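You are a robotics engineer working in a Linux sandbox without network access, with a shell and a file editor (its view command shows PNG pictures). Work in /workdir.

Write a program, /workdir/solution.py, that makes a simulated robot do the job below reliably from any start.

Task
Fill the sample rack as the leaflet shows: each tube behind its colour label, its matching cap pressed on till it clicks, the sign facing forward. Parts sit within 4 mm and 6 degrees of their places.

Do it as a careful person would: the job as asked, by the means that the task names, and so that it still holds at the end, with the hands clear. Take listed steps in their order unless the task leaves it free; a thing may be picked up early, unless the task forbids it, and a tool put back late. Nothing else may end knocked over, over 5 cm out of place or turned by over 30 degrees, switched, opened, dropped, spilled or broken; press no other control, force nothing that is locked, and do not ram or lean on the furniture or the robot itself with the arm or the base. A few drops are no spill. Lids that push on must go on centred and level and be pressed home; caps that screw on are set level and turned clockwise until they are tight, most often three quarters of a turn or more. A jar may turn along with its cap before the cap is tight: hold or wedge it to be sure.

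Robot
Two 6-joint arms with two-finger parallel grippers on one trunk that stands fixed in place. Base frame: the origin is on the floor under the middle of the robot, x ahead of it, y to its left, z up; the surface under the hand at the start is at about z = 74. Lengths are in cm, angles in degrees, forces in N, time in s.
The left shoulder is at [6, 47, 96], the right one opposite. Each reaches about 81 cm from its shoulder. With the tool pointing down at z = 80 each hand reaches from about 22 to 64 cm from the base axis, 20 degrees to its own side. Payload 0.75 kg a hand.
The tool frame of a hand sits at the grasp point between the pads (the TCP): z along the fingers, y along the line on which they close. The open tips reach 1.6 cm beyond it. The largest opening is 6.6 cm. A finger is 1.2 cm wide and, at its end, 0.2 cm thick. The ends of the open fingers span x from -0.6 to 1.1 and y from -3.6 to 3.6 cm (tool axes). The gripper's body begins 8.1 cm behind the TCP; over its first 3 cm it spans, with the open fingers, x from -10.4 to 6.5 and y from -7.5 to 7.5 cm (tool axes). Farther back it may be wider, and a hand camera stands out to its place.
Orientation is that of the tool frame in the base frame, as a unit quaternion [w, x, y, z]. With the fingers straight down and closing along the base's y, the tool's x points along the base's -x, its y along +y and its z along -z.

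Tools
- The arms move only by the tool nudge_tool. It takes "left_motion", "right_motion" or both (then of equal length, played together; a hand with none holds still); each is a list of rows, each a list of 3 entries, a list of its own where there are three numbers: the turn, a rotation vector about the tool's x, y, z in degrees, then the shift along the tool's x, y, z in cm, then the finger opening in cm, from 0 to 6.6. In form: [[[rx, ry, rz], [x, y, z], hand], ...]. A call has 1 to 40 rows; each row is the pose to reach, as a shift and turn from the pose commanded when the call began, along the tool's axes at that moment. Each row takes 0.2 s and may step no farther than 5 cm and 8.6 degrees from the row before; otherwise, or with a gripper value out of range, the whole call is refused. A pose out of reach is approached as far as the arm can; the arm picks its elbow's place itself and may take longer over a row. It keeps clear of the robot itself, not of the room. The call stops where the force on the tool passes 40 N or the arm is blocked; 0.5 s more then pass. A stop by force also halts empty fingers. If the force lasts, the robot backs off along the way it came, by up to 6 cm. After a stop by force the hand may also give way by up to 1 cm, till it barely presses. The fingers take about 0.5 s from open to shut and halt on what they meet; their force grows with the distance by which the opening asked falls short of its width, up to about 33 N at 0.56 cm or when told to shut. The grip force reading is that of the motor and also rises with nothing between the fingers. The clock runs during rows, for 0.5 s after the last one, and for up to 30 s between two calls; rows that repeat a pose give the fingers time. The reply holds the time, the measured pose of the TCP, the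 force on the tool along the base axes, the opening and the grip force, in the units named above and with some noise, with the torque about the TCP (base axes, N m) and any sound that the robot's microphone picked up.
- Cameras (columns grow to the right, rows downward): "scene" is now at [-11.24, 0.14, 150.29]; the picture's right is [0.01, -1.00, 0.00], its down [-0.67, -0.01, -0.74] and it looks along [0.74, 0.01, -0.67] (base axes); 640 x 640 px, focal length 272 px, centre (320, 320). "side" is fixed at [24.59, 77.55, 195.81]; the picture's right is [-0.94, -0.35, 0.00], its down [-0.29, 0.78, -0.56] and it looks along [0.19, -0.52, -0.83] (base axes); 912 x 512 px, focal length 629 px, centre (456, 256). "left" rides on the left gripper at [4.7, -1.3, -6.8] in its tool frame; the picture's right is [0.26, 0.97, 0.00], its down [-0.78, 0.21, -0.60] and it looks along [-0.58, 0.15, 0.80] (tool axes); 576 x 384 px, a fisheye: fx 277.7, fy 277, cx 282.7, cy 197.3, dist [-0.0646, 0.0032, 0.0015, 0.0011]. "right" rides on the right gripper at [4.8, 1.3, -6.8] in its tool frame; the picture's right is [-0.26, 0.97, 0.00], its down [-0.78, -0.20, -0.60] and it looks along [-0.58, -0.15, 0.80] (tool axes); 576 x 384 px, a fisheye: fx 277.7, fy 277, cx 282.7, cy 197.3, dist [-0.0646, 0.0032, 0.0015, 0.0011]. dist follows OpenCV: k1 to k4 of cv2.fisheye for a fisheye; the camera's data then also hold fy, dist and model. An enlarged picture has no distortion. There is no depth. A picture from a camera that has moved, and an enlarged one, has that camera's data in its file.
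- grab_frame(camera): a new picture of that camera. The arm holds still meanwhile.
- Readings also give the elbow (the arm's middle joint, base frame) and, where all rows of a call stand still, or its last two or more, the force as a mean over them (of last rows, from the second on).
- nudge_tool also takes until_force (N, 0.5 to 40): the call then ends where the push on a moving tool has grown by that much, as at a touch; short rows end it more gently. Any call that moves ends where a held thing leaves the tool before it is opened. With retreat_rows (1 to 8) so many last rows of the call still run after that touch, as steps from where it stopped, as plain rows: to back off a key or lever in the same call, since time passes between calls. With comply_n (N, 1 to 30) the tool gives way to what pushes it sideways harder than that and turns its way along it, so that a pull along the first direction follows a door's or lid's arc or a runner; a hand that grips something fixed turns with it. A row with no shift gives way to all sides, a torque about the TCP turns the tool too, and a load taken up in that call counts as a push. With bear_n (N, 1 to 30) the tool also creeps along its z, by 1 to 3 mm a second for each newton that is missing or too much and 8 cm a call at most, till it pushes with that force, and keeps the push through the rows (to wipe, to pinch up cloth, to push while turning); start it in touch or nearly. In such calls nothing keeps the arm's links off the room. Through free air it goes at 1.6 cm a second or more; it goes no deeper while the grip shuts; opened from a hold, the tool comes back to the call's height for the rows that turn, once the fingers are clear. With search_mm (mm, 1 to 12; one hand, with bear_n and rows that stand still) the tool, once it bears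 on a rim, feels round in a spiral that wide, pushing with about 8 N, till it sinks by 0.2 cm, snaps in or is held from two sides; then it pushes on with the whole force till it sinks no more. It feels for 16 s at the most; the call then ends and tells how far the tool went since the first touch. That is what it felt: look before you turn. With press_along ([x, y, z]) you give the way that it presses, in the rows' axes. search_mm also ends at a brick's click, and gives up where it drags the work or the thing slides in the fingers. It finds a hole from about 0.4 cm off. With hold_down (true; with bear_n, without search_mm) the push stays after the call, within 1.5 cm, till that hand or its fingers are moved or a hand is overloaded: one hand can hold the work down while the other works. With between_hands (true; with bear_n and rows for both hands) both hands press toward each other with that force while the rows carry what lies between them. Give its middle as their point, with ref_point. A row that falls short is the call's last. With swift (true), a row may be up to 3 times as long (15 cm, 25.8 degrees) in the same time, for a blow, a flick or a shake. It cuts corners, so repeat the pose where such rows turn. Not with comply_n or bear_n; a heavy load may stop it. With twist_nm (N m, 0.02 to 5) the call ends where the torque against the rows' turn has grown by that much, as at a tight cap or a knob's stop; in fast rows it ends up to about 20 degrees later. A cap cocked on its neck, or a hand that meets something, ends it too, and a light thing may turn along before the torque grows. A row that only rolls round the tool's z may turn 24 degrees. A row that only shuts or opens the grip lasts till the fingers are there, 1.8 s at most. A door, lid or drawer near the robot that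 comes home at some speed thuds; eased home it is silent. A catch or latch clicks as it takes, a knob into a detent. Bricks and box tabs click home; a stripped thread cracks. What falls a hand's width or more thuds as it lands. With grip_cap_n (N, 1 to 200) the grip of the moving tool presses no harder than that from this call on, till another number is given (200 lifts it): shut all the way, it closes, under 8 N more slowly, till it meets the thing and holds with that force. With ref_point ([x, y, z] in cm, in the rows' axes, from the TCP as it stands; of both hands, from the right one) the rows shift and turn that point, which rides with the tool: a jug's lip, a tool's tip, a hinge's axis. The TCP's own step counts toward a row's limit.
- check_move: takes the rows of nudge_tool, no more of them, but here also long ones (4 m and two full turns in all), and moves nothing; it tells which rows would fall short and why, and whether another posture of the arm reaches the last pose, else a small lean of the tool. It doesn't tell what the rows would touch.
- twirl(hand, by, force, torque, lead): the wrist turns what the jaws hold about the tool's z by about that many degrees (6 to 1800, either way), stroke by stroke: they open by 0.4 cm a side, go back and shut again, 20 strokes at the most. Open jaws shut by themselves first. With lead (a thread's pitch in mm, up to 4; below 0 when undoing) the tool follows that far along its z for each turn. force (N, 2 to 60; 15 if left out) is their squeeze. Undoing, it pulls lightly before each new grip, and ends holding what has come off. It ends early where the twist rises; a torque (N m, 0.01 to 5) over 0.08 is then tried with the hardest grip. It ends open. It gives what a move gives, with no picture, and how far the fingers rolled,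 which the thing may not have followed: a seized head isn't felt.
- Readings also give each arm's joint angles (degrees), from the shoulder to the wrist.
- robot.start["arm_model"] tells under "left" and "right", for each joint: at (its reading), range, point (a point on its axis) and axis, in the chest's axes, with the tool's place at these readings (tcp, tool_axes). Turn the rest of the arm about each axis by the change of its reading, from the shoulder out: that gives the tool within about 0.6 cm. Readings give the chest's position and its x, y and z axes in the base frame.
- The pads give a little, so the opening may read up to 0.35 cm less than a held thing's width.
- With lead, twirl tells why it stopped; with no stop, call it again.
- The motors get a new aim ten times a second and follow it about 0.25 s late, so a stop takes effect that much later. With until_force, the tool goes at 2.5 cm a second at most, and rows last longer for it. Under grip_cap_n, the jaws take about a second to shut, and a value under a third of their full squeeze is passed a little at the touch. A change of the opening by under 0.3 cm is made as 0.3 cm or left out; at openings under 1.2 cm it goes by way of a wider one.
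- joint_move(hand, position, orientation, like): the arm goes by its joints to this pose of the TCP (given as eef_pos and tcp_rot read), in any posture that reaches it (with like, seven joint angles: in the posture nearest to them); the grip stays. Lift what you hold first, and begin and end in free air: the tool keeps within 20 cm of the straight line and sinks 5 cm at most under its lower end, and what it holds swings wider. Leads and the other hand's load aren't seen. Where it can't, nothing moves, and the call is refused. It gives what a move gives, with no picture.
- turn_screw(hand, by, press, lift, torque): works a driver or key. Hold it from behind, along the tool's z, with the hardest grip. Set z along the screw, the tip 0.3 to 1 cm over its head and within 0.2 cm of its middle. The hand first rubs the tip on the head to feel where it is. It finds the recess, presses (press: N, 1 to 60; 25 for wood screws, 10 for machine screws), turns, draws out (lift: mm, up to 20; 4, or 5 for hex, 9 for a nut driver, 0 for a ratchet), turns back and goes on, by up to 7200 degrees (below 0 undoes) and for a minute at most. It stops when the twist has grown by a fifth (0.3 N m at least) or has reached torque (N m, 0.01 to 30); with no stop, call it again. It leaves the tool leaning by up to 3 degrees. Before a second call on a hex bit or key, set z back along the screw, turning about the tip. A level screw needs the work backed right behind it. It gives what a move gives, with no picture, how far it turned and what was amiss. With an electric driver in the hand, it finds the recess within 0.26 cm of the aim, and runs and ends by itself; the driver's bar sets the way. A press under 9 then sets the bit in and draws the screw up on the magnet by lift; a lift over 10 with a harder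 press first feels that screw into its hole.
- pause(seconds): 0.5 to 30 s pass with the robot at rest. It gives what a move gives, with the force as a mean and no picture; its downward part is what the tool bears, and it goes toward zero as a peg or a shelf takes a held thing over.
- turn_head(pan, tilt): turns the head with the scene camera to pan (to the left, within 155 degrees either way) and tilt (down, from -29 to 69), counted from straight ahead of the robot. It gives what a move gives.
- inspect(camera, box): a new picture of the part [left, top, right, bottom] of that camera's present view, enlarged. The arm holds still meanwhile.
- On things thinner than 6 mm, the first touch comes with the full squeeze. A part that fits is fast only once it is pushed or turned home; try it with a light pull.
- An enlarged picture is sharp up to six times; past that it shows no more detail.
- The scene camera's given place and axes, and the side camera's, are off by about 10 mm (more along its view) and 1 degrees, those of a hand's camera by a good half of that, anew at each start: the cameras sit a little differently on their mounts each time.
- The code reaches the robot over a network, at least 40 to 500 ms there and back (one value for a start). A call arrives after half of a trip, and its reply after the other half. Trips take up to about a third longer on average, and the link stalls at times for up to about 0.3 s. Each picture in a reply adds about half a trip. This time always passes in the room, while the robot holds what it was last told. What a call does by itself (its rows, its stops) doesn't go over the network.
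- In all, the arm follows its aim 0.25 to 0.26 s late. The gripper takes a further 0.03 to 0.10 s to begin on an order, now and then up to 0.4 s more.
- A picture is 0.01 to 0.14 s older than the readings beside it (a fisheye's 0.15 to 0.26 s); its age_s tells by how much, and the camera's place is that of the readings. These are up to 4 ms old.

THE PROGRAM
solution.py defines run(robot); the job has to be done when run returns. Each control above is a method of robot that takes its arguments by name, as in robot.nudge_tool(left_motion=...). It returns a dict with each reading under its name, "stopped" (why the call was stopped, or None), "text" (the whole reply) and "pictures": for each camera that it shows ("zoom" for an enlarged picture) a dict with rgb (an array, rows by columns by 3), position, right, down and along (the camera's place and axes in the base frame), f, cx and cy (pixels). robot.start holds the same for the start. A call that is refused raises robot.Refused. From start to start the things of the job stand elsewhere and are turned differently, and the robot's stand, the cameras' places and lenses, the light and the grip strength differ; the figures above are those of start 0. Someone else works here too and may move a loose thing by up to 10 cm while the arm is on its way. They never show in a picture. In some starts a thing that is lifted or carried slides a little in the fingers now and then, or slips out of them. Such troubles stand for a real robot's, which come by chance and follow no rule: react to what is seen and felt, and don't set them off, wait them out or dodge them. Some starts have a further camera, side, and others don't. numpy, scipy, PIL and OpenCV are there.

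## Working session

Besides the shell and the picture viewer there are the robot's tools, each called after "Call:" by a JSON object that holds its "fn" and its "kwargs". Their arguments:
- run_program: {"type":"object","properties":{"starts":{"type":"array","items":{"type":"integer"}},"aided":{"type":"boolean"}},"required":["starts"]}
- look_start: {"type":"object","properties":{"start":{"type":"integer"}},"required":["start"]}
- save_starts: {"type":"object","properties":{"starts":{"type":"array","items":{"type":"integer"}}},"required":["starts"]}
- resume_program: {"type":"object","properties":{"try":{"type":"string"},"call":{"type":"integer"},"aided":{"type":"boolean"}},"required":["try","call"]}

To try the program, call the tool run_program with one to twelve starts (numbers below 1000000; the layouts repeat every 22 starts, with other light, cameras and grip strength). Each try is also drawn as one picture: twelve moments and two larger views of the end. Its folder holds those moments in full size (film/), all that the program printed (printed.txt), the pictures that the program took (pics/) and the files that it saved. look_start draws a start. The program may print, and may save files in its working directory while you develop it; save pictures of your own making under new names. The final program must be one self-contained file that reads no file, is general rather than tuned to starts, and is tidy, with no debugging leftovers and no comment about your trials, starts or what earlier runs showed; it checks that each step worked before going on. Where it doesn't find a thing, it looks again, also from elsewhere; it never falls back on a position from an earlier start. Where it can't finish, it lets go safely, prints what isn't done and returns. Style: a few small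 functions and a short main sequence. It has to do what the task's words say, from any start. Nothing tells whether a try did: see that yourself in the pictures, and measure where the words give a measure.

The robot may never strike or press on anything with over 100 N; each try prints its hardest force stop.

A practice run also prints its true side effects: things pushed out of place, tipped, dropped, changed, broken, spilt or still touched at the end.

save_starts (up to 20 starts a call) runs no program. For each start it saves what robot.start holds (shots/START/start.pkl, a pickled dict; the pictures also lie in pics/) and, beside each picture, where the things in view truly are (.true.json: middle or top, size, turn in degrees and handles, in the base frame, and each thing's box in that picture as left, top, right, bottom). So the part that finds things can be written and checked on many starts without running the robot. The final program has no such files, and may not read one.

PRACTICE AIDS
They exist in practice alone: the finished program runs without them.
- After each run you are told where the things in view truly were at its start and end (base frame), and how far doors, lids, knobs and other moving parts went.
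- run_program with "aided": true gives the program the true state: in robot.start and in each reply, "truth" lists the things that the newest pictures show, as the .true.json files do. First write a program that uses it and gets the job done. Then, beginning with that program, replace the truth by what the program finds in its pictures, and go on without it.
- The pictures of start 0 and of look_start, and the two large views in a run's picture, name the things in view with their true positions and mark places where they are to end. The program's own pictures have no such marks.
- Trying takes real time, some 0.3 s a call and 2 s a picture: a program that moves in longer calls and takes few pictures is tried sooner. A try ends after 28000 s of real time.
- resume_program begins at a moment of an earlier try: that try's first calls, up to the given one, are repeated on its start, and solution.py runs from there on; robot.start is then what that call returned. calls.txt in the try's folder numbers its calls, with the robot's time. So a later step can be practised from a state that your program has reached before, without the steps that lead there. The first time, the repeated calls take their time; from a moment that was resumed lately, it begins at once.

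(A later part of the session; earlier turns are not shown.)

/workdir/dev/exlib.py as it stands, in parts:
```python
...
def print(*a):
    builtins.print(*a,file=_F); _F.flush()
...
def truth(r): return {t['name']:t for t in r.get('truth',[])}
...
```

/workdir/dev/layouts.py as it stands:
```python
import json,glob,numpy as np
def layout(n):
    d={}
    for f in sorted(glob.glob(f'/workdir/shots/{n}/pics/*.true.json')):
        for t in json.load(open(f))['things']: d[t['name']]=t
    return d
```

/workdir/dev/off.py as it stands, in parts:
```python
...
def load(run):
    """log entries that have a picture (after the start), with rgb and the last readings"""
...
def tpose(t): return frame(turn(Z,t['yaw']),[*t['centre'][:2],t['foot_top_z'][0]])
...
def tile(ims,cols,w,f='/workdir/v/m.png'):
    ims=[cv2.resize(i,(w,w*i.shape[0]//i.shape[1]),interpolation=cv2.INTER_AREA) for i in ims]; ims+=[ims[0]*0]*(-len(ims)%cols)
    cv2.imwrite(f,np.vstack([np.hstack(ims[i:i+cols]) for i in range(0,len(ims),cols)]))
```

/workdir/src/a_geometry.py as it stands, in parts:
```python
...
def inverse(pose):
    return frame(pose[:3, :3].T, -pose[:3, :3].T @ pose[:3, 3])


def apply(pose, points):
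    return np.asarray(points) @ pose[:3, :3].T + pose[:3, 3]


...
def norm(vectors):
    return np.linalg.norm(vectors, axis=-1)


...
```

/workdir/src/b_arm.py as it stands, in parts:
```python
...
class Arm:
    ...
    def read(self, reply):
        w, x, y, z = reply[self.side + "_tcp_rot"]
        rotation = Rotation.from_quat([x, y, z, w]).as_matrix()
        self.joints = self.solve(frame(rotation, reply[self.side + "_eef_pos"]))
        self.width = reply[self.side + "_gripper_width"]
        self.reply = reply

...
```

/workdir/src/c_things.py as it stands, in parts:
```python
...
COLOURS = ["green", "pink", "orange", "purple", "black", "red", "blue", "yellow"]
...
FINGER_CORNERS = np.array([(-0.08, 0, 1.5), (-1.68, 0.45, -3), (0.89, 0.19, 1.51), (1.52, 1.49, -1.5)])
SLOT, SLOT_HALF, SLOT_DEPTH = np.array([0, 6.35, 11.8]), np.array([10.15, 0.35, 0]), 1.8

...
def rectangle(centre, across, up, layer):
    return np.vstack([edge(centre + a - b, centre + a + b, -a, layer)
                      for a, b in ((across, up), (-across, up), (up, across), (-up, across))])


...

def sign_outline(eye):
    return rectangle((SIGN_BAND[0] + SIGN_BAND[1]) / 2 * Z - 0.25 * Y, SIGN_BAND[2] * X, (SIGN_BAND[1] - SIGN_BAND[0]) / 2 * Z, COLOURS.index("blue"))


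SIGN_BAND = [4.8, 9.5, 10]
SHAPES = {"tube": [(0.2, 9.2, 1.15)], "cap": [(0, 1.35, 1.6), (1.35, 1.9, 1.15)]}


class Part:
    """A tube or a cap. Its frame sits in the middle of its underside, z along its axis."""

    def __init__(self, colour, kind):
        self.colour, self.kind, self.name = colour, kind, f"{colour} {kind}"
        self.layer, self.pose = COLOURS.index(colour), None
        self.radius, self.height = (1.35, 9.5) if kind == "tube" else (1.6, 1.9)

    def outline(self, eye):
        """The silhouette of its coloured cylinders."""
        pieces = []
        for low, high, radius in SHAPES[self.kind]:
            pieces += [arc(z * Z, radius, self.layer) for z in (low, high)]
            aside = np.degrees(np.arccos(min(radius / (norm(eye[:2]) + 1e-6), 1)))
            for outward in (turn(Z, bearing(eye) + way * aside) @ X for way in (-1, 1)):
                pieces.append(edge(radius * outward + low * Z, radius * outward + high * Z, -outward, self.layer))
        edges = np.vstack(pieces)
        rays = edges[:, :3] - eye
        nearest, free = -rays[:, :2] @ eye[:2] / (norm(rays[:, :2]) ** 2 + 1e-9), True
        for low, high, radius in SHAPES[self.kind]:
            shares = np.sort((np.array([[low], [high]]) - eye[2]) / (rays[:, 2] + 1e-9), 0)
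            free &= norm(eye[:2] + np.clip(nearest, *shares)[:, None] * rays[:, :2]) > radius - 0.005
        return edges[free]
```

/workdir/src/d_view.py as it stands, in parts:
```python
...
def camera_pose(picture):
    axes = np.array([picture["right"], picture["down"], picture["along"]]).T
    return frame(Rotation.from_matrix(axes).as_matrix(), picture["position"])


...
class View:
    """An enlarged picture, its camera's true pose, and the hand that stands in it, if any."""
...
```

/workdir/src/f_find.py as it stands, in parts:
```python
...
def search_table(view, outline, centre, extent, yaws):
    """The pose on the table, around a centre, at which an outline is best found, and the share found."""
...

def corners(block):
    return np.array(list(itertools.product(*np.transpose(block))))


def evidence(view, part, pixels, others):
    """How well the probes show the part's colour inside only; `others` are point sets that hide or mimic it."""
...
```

View /workdir/v/m.png

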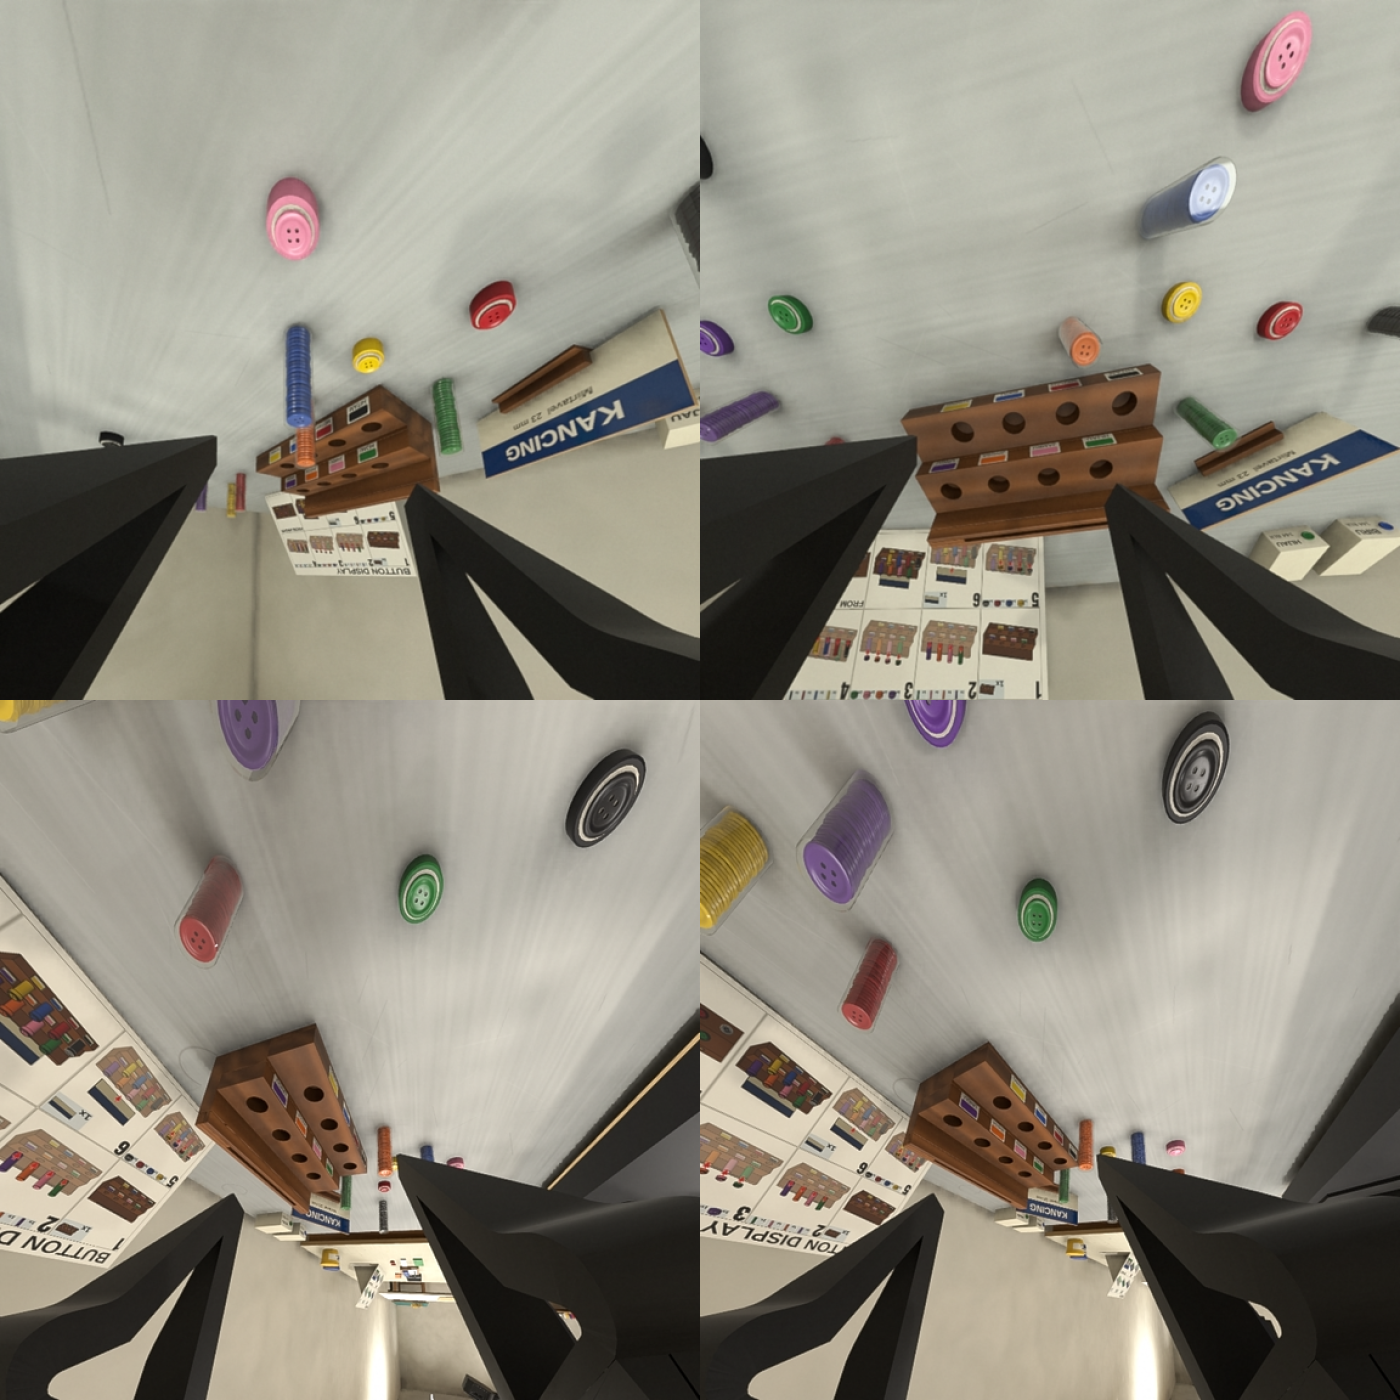

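```bash
cd /workdir && grep -l "drag\|pin" dev/*.py; cat dev/e8.py | cut -c1-240 | head -50; cat dev/e3.py | cut -c1-200
```

```text
dev/e1.py
dev/e10.py
dev/e2.py
dev/e7.py
dev/e8.py
def run(robot):
    robot,(L,R)=setup(robot); name='blue button tube'
    c=np.array(robot.truth[name]['centre']); p=np.r_[c[:2],82]
    def pick(p,at,op):
        G=frame(leaning(bearing(p-L.shoulder),22),p)@shift(-np.array(at))
        L.opening=op; L.travel(shift([0,0,16])@G); L.move(shift([0,0,4])@G); zoom(robot,L); L.move(G,1); L.settle(G); show(L,'at',G); zoom(robot,L)
        L.grip(0); show(L,'shut',G); zoom(robot,L); return G
    G=pick(p,[.2,0,.3],5)
    hold=inverse(L.pose)@shift([*robot.truth[name]['centre'][:2],74])
    L.move(shift([0,0,14])@G); zoom(robot,L); say(tr(robot,name))
    H=apply(rack_pose(robot),[-11.375,-4.5,3.6]); az=bearing(H-L.shoulder); spin=turn(Z,az-bearing(p-L.shoulder))
    u=turn(Z,az)@X; v=turn(Z,az)@Y
    def tool(pos,R=np.eye(3)): return frame(R@spin,pos)@inverse(hold)
    L.travel(tool(H+[0,0,8]))
    def state(tag):
        foot=(L.pose@hold)[:3,3]-H; t=tr(robot,name)
        say(f'#{robot.n} {L.reply["time_s"]}',tag,'foot',np.array([foot@u,foot@v,foot[2]]),'true',np.array([(t[0]-H)@u,(t[0]-H)@v]),t[1],round(t[2][0]-H[2],2),L.reply['left_ft_force'],L.width,L.reply['stopped'] or '',extra(L.reply))
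    P=H-u*.08
    L.move(tool(P+[0,0,2]))
    for i in range(5):
        L.move(tool(P+[0,0,.5]),1); L.settle(tool(P+[0,0,.5]),hold[:3,3]); state('hover')
        L.move(tool(P+[0,0,-.8]),.3,free=False); state('down')
        if tr(robot,name)[2][0]-H[2]<-.4: break
    L.move(tool(P+[0,0,-3]),.5,free=False); state('push'); L.grip(4.5); state('open'); L.move(shift([0,0,6])@L.pose); state('up'); zoom(robot,L)
    H=np.r_[robot.truth[name]['centre'][:2],robot.truth[name]['foot_top_z'][1]]; say(H)
    name='yellow tube cap'; p=np.r_[robot.truth[name]['centre'][:2],75.0]
    G=pick(p,[.3,0,.95],5.2); say(tr(robot,name))
    hold=inverse(L.pose)@shift([*robot.truth[name]['centre'][:2],74]); spin=turn(Z,az-bearing(p-L.shoulder))
    L.move(shift([0,0,16])@G); zoom(robot,L); say(tr(robot,name))
    L.travel(tool(H+[0,0,5]))
    for du,dv in ((0,0),(.2,0),(-.2,0),(0,.2),(0,-.2),(.4,0),(-.4,0),(0,.4),(0,0)):
        P=H+u*du+v*dv; say('--',du,dv)
        L.move(tool(P+[0,0,2])); L.move(tool(P+[0,0,.5]),1); L.settle(tool(P+[0,0,.5]),hold[:3,3]); state('hover'); zoom(robot,L,(160,40,440,320))
        L.move(tool(P+[0,0,-1.0]),.3,free=False); state('down'); say('   tube',tr(robot,'blue button tube'))
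    zoom(robot,L,(160,40,440,320))
    for i in range(7):
        L.send([L.solve(shift([0,0,-1])@L.forward(L.aim))]*2); state('press')
        if 'click' in L.reply['text']: break
    zoom(robot,L,(160,40,440,320))
    L.send([L.joints+L.slack(L.joints).mean(0)]*2); state('relax'); L.grip(5); L.move(shift([0,0,4])@L.pose); state('up'); zoom(robot,L,(160,0,440,280))
    L.travel(frame(leaning(0,0),[30,45,105]))
    v=robot.start['pictures']['scene']; d=H-v['position']; w=[v['cx']+v['f']*d@v['right']/(d@v['along']),v['cy']+v['f']*d@v['down']/(d@v['along'])]
    robot.inspect(camera='scene',box=[int(w[0]-25),int(w[1]-25),int(w[0]+25),int(w[1]+25)])
    say(tr(robot,'sample rack'),tr(robot,name),tr(robot,'blue button tube'))
    save()
def run(robot):
    L,Rr=Arm(robot,'left'),Arm(robot,'right')
    keep(robot.start,'start')
    T=truth(robot.start); rk=T['sample rack']
    Rk=Rot.from_euler('z',rk['yaw'],degrees=True).as_matrix(); c=np.array([*rk['centre'][:2],74])
    Rr.go([30,-45,105],tool_rot(0,0))
    hole=c+Rk@[-11.4,-4.5,3.5]
    def pics(tag,zoom=None):
        r=keep(robot.grab_frame(camera='left'),tag)
        if zoom: keep(robot.inspect(camera='left',box=zoom),tag+' zoom')
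        return r
    def scene(p,half=27):
        v=robot.start['pictures']['scene']; d=np.array(p)-v['position']; u=[v['cx']+v['f']*d@v['right']/(d@v['along']),v['cy']+v['f']*d@v['down']/(d@v['along'])]
        return keep(robot.inspect(camera='scene',box=[int(u[0]-half),int(u[1]-half),int(u[0]+half),int(u[1]+half)]),'scene')
    name='green button tube'
    t=np.array(T[name]['centre'])
    R=tool_rot(L.az(t),25); g=np.array([t[0],t[1],81.5])
    L.go(g+[0,0,14],R,grip=5.5,hold=1); pics('above')
    L.go(g+[0,0,5],R,hold=1); L.settle(g+[0,0,5],R,1); pics('above',[120,0,480,240])
    L.go(g,R,hold=1); L.settle(g,R,2); pics('at',[120,0,480,240])
    r=L.go(grip=0,hold=2,tag='shut'); print(truth(r).get(name)); pics('held',[120,0,480,240])
    r=L.go(L.cp+[0,0,14],tag='lift'); print(truth(r).get(name))
    R=tool_rot(L.az(hole),25); p=hole+[0,0,7.5+12]
    r=L.go(p,R,tag='over'); print(truth(r).get(name)); pics('over')
    p=hole+[0,0,7.5+2]
    L.go(p,R); L.settle(p,R,2); r=pics('over2',[120,0,480,240]); print(truth(r).get(name), hole); scene(hole+[0,0,5])
    keep(robot.inspect(camera='left',box=[240,0,400,107]),'z')
    save()
```

```bash
cd /workdir && cat dev/e2.py | cut -c1-220; grep -n "drag\|pin\|in " runs/005_start11/printed.txt | cut -c1-200 | head -30; ls runs/005_start11 runs/004_start11
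```

```text
def run(robot):
    L,Rr=Arm(robot,'left'),Arm(robot,'right')
    keep(robot.start,'start')
    T=truth(robot.start); rk=T['sample rack']
    Rk=Rot.from_euler('z',rk['yaw'],degrees=True).as_matrix(); c=np.array([*rk['centre'][:2],74])
    Rr.go([30,-45,105],tool_rot(0,0))
    hole=c+Rk@[-11.4,-4.5,3.5]
    p=hole+[0,0,10]; R=tool_rot(L.az(p),15,0)
    L.go(p,R,grip=0,hold=2)
    u=np.array([np.cos(np.radians(L.az(p))),np.sin(np.radians(L.az(p))),0]); v=np.cross([0,0,1],u)
    for d,name in ((np.array([0,0,1.]),'z'),(u,'r'),(v,'t')):
        for k in [1]*6+[-1]*12+[1]*6:
            L.go(L.cp+d*k*(.4 if name!='t' else .15),tag=name)
    L.go(hold=10,tag='wait');L.go(hold=10,tag='wait');L.go(hold=30,tag='wait')
    p=hole+[0,0,4]-0.3*u
    L.go(p,R); L.settle(p,R,2)
    keep(robot.grab_frame(camera='left'),'shut')
    L.go(L.cp+[0,0,-6],step=.5,until_force=10,tag='down')
    keep(robot.grab_frame(camera='left'),'in')
    for i in range(8):
        r=L.go(L.cp+[-2.5,-.5,0],step=.5,tag='drag')
        print(truth(r).get('sample rack'))
    keep(robot.grab_frame(camera='left'),'in')
    L.go(L.p+[0,0,0],tag='relax')
    L.go(L.cp+[0,0,10],tag='up')
    r=keep(robot.grab_frame(camera='scene'),'end')
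    print(truth(r).get('sample rack'))
    save()
runs/004_start11:
calls.txt
film
film.png
log.pkl
pics
printed.txt
solution.py

runs/005_start11:
calls.txt
film
film.png
log.pkl
out.txt
pics
printed.txt
solution.py
```

```bash
cd /workdir && grep -A22 -E "^down|down " runs/005_start11/out.txt | cut -c1-200 | tail -26; tail -5 runs/005_start11/out.txt | cut -c1-200
```

```text
98.1 down l p [52.19 10.13 78.14] err [0. 0. 0.] [-0.89 -0.75 -0.14] f [ 7.2 -4.9 -0.4] w 0.0 20.2 q [38.7 50.1 66.3 -0.2 48.1 -0.5] stopped in row 10 (left hand): the force on the tool changed by as 
100.6 drag l p [50.93 10.3  78.32] err [1.24 0.67 0.18] [-1.17 -1.96  0.61] f [ 22.3 -11.6   1.1] w 0.0 20.8 q [39.7 47.2 71.8 -1.7 44.4  2.2]  
{'name': 'sample rack', 'centre': [55.7, -1.5, 79.9], 'size': [30.0, 14.6, 11.8], 'yaw': -90.0, 'tilt': 0, 'foot_top_z': [74.0, 85.8]}
102.6 drag l p [48.95 10.   78.76] err [1.76 0.87 0.62] [-1.13 -2.46  0.77] f [ 23.9 -10.3   0.9] w 0.0 20.8 q [41.5 44.2 77.  -3.  41.8  5.1]  
{'name': 'sample rack', 'centre': [54.7, -1.5, 79.9], 'size': [30.0, 14.6, 11.8], 'yaw': -86.0, 'tilt': 0, 'foot_top_z': [74.0, 85.8]}
104.7 drag l p [46.7   9.5  78.89] err [2.01 0.87 0.75] [-1.25 -2.42  0.86] f [20.9 -5.8  3.3] w 0.0 20.3 q [43.6 41.7 81.5 -4.2 39.8  8.2]  
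{'name': 'sample rack', 'centre': [53.5, -1.7, 79.9], 'size': [30.0, 14.6, 11.8], 'yaw': -81.0, 'tilt': 0, 'foot_top_z': [74.0, 85.8]}
106.7 drag l p [44.27  9.05 78.89] err [2.08 0.92 0.75] [-1.26 -2.42  0.97] f [21.2 -7.3  3.1] w 0.0 20.4 q [46.  39.5 86.  -5.5 37.9 11.7]  
{'name': 'sample rack', 'centre': [52.1, -1.9, 79.9], 'size': [30.0, 14.6, 11.8], 'yaw': -75.0, 'tilt': 0, 'foot_top_z': [74.0, 85.8]}
108.7 drag l p [41.89  8.52 78.9 ] err [2.2  0.89 0.76] [-1.2  -2.54  1.13] f [20.4 -7.7  2.8] w 0.0 20.4 q [48.6 37.5 89.7 -7.1 36.3 15.6]  
{'name': 'sample rack', 'centre': [50.8, -2.2, 79.9], 'size': [30.0, 14.6, 11.8], 'yaw': -70.0, 'tilt': 0, 'foot_top_z': [74.0, 85.8]}
110.7 drag l p [39.33  7.57 79.03] err [2.14 0.44 0.89] [-1.57 -2.69  0.7 ] f [ 21.9 -11.    2.7] w 0.0 20.3 q [51.7 35.9 92.9 -8.6 34.7 19.7]  
{'name': 'sample rack', 'centre': [49.2, -2.4, 79.9], 'size': [30.0, 14.6, 11.8], 'yaw': -64.0, 'tilt': 0, 'foot_top_z': [74.0, 85.8]}
112.7 drag l p [36.84  6.93 79.02] err [2.15 0.3  0.88] [-1.68 -2.63  0.83] f [ 20.7 -11.2   2.2] w 0.0 20.3 q [ 54.6  34.4  95.8 -10.3  33.6  24.1]  
{'name': 'sample rack', 'centre': [47.3, -2.2, 79.9], 'size': [30.0, 14.6, 11.8], 'yaw': -60.0, 'tilt': 0, 'foot_top_z': [74.0, 85.8]}
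114.7 drag l p [34.47  6.48 79.  ] err [2.28 0.35 0.86] [-1.76 -2.86  0.8 ] f [ 18.2 -13.1   1.5] w 0.0 20.4 q [ 57.6  33.1  98.4 -12.3  32.6  28.6]  
{'name': 'sample rack', 'centre': [45.4, -1.9, 79.9], 'size': [30.0, 14.6, 11.8], 'yaw': -56.0, 'tilt': 0, 'foot_top_z': [74.0, 85.8]}
116.2 relax l p [34.24  6.5  79.19] err [-0.23  0.02  0.19] [-0.95 -1.34 -0.36] f [-6.2  5.4  1.2] w 0.0 20.4 q [57.3 33.1 97.6 -9.6 34.6 25. ]  
117.6 up l p [34.07  7.1  87.62] err [-0.4   0.62 -1.38] [ 0.65 -0.18 -0.06] f [-1.2  1.6 -6.7] w 0.0 20.0 q [57.1 24.1 93.7 -7.2 49.3 21.9]  
{'name': 'sample rack', 'centre': [45.3, -1.9, 79.9], 'size': [30.0, 14.6, 11.8], 'yaw': -56.0, 'tilt': 0, 'foot_top_z': [74.0, 85.8]}
114.7 drag l p [34.47  6.48 79.  ] err [2.28 0.35 0.86] [-1.76 -2.86  0.8 ] f [ 18.2 -13.1   1.5] w 0.0 20.4 q [ 57.6  33.1  98.4 -12.3  32.6  28.6]  
{'name': 'sample rack', 'centre': [45.4, -1.9, 79.9], 'size': [30.0, 14.6, 11.8], 'yaw': -56.0, 'tilt': 0, 'foot_top_z': [74.0, 85.8]}
116.2 relax l p [34.24  6.5  79.19] err [-0.23  0.02  0.19] [-0.95 -1.34 -0.36] f [-6.2  5.4  1.2] w 0.0 20.4 q [57.3 33.1 97.6 -9.6 34.6 25. ]  
117.6 up l p [34.07  7.1  87.62] err [-0.4   0.62 -1.38] [ 0.65 -0.18 -0.06] f [-1.2  1.6 -6.7] w 0.0 20.0 q [57.1 24.1 93.7 -7.2 49.3 21.9]  
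{'name': 'sample rack', 'centre': [45.3, -1.9, 79.9], 'size': [30.0, 14.6, 11.8], 'yaw': -56.0, 'tilt': 0, 'foot_top_z': [74.0, 85.8]}
```

```bash
cd /workdir && cat > p2.py <<'E'
exec(open('dev/off.py').read())
# sign band and tube stack from pictures with true poses
res=[]
for run in sorted(glob.glob('runs/019_*')):
    log,P=load(run); truth=P[-1]['truth']; K=tpose(truth['sample rack'])
    v=View(P[1]['pic'],camera_pose(P[1]['pic']))
    T,s=search_table(v,sign_outline,np.array([66,28,74.5]),(18,24),range(-160,-19,8))
    row=[]
    for lo in (4.8,5.0,5.1,5.2,5.3,5.4,5.6):
        SIGN_BAND[0]=lo; row.append(fit([v],sign_outline,T,[.5,.5,5,2,2,0],reaches=(6,4,2,1.5))[1])
    print(run[-7:],np.array(row))
E
python p2.py; grep -h -i "heard" runs/*/out.txt | sed 's/.*heard/heard/' | cut -c1-120 | sort | uniq -c | sort -rn | head; grep -h -o "stopped in[^|]*" runs/*/out.txt | sed 's/[0-9.]\+/N/g' | cut -c1-200 | sort | uniq -c | sort -rn | head
```

```text
_start0 [0.57 0.58 0.6  0.63 0.88 1.   0.98]
_start1 [0.49 0.54 0.57 0.73 0.9  0.91 0.78]
start10 [0.48 0.48 0.48 0.51 0.52 0.88 0.89]
start13 [0.49 0.64 0.63 0.9  0.91 0.91 0.59]
start16 [0.57 0.7  0.92 1.   1.   0.99 0.56]
start17 [0.57 0.57 0.6  0.76 1.   1.   0.98]
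start20 [0.56 0.54 0.56 0.68 0.98 0.96 0.55]
_start4 [0.57 0.57 0.57 0.57 0.8  1.   1.  ]
_start5 [0.57 0.57 0.58 0.6  0.8  1.   1.  ]
_start9 [0.49 0.56 0.76 0.93 0.91 0.91 0.95]
      2 heard: snap
      2 stopped in row N (left hand): it sank and bears again, or is held from two sides; the commanded pose is now the measured one
      1 stopped in row N (left hand): the held thing left the tool; the commanded pose is now the measured one stopped in row N (left hand): the held thing left the tool; the commanded pose is now the measure
      1 stopped in row N (left hand): the force on the tool passed its limit at N N (the readings are from after the stop); the commanded pose is now the measured one stops so far: N, the hardest at N N 
      1 stopped in row N (left hand): the force on the tool passed its limit at N N (the readings are from after the stop); the commanded pose is now the measured one
      1 stopped in row N (left hand): the force on the tool changed by as much as was asked; the commanded pose now lies on the row's line, as far along as the tool got ["stopped in row N (left hand): the for
      1 stopped in row N (left hand): it sank and bears again, or is held from two sides; the commanded pose is now the measured one the left tool went since the first touch: [N, N, -N] 
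      1 stopped in row N (left hand): it sank and bears again, or is held from two sides; the commanded pose is now the measured one the left tool went since the first touch: [N, -N, -N] 
```

```bash
cd /workdir && python - <<'E'
s=open('src/c_things.py').read()
i=s.index('def sign_outline')
s=s[:i]+'''def sign_outline(eye):
    """The blue band along the top of the printed face."""
    return rectangle(np.array([0, -0.25, 7.42]), 10 * X, 2.08 * Z, COLOURS.index("blue"))


def lattice(block, step):
    """Points that fill a box."""
    axes = [np.linspace(low, high, int(np.ceil((high - low) / step)) + 1) for low, high in np.transpose(block)]
    return np.stack(np.meshgrid(*axes), -1).reshape(-1, 3)


class Thing:
    """Boxes in a frame that sits in the middle of the thing's underside, each grown sideways by a radius."""

    def __init__(self, name, blocks, radius=0.0):
        self.name, self.blocks, self.radius, self.pose = name, np.array(blocks, float), radius, None

    def hull(self, step=99):
        grown = self.blocks + np.outer([-1, 1], X + Y) * self.radius
        return np.vstack([lattice(block, step) for block in grown])

    def distance(self, points):
        local = apply(inverse(self.pose), points)
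        outside = np.maximum(self.blocks[:, None, 0] - local, local - self.blocks[:, None, 1])
        return np.maximum(norm(outside[..., :2].clip(0)) - self.radius, outside[..., 2]).min(0)


class Part(Thing):
    """A tube or a cap."""

    def __init__(self, colour, kind):
        self.layer, self.kind, self.done = COLOURS.index(colour), kind, False
        radius, self.height = (1.35, 9.5) if kind == "tube" else (1.6, 1.9)
        super().__init__(f"{colour} {kind}", [[(0, 0, 0), (0, 0, self.height)]], radius)

'''+s[s.index('    def outline(self, eye):'):]
s=s.replace('''SLOT, SLOT_HALF''','''SHAPES = {"tube": [(0.15, 9.0, 1.15)], "cap": [(0, 1.35, 1.6), (1.35, 1.9, 1.15)]}
SLOT, SLOT_HALF''',1)
open('src/c_things.py','w').write(s)
s=open('src/f_find.py').read()
s=s.replace('''def corners(block):
    return np.array(list(itertools.product(*np.transpose(block))))


''','')
open('src/f_find.py','w').write(s)
E
cat > p3.py <<'E'
exec(open('dev/off.py').read())
log,P=load('018_start19')
print([(i,p['camera'],p['box']) for i,p in enumerate(P)][:8])
cal=np.array([1.23,0.59,-0.2,-4.16,0.26,-0.73])
tile([P[i]['pic']['rgb'][...,::-1] for i in (1,2,3,4,14,15,16,17)],4,480)
E
python p3.py
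```

```text
[(0, 'scene', None), (1, 'left', [90, 0, 490, 240]), (2, 'left', [90, 0, 490, 240]), (3, 'left', [90, 0, 490, 240]), (4, 'left', [90, 0, 490, 240]), (5, 'left', [90, 0, 490, 240]), (6, 'left', [90, 0, 490, 240]), (7, 'left', [90, 0, 490, 240])]
```

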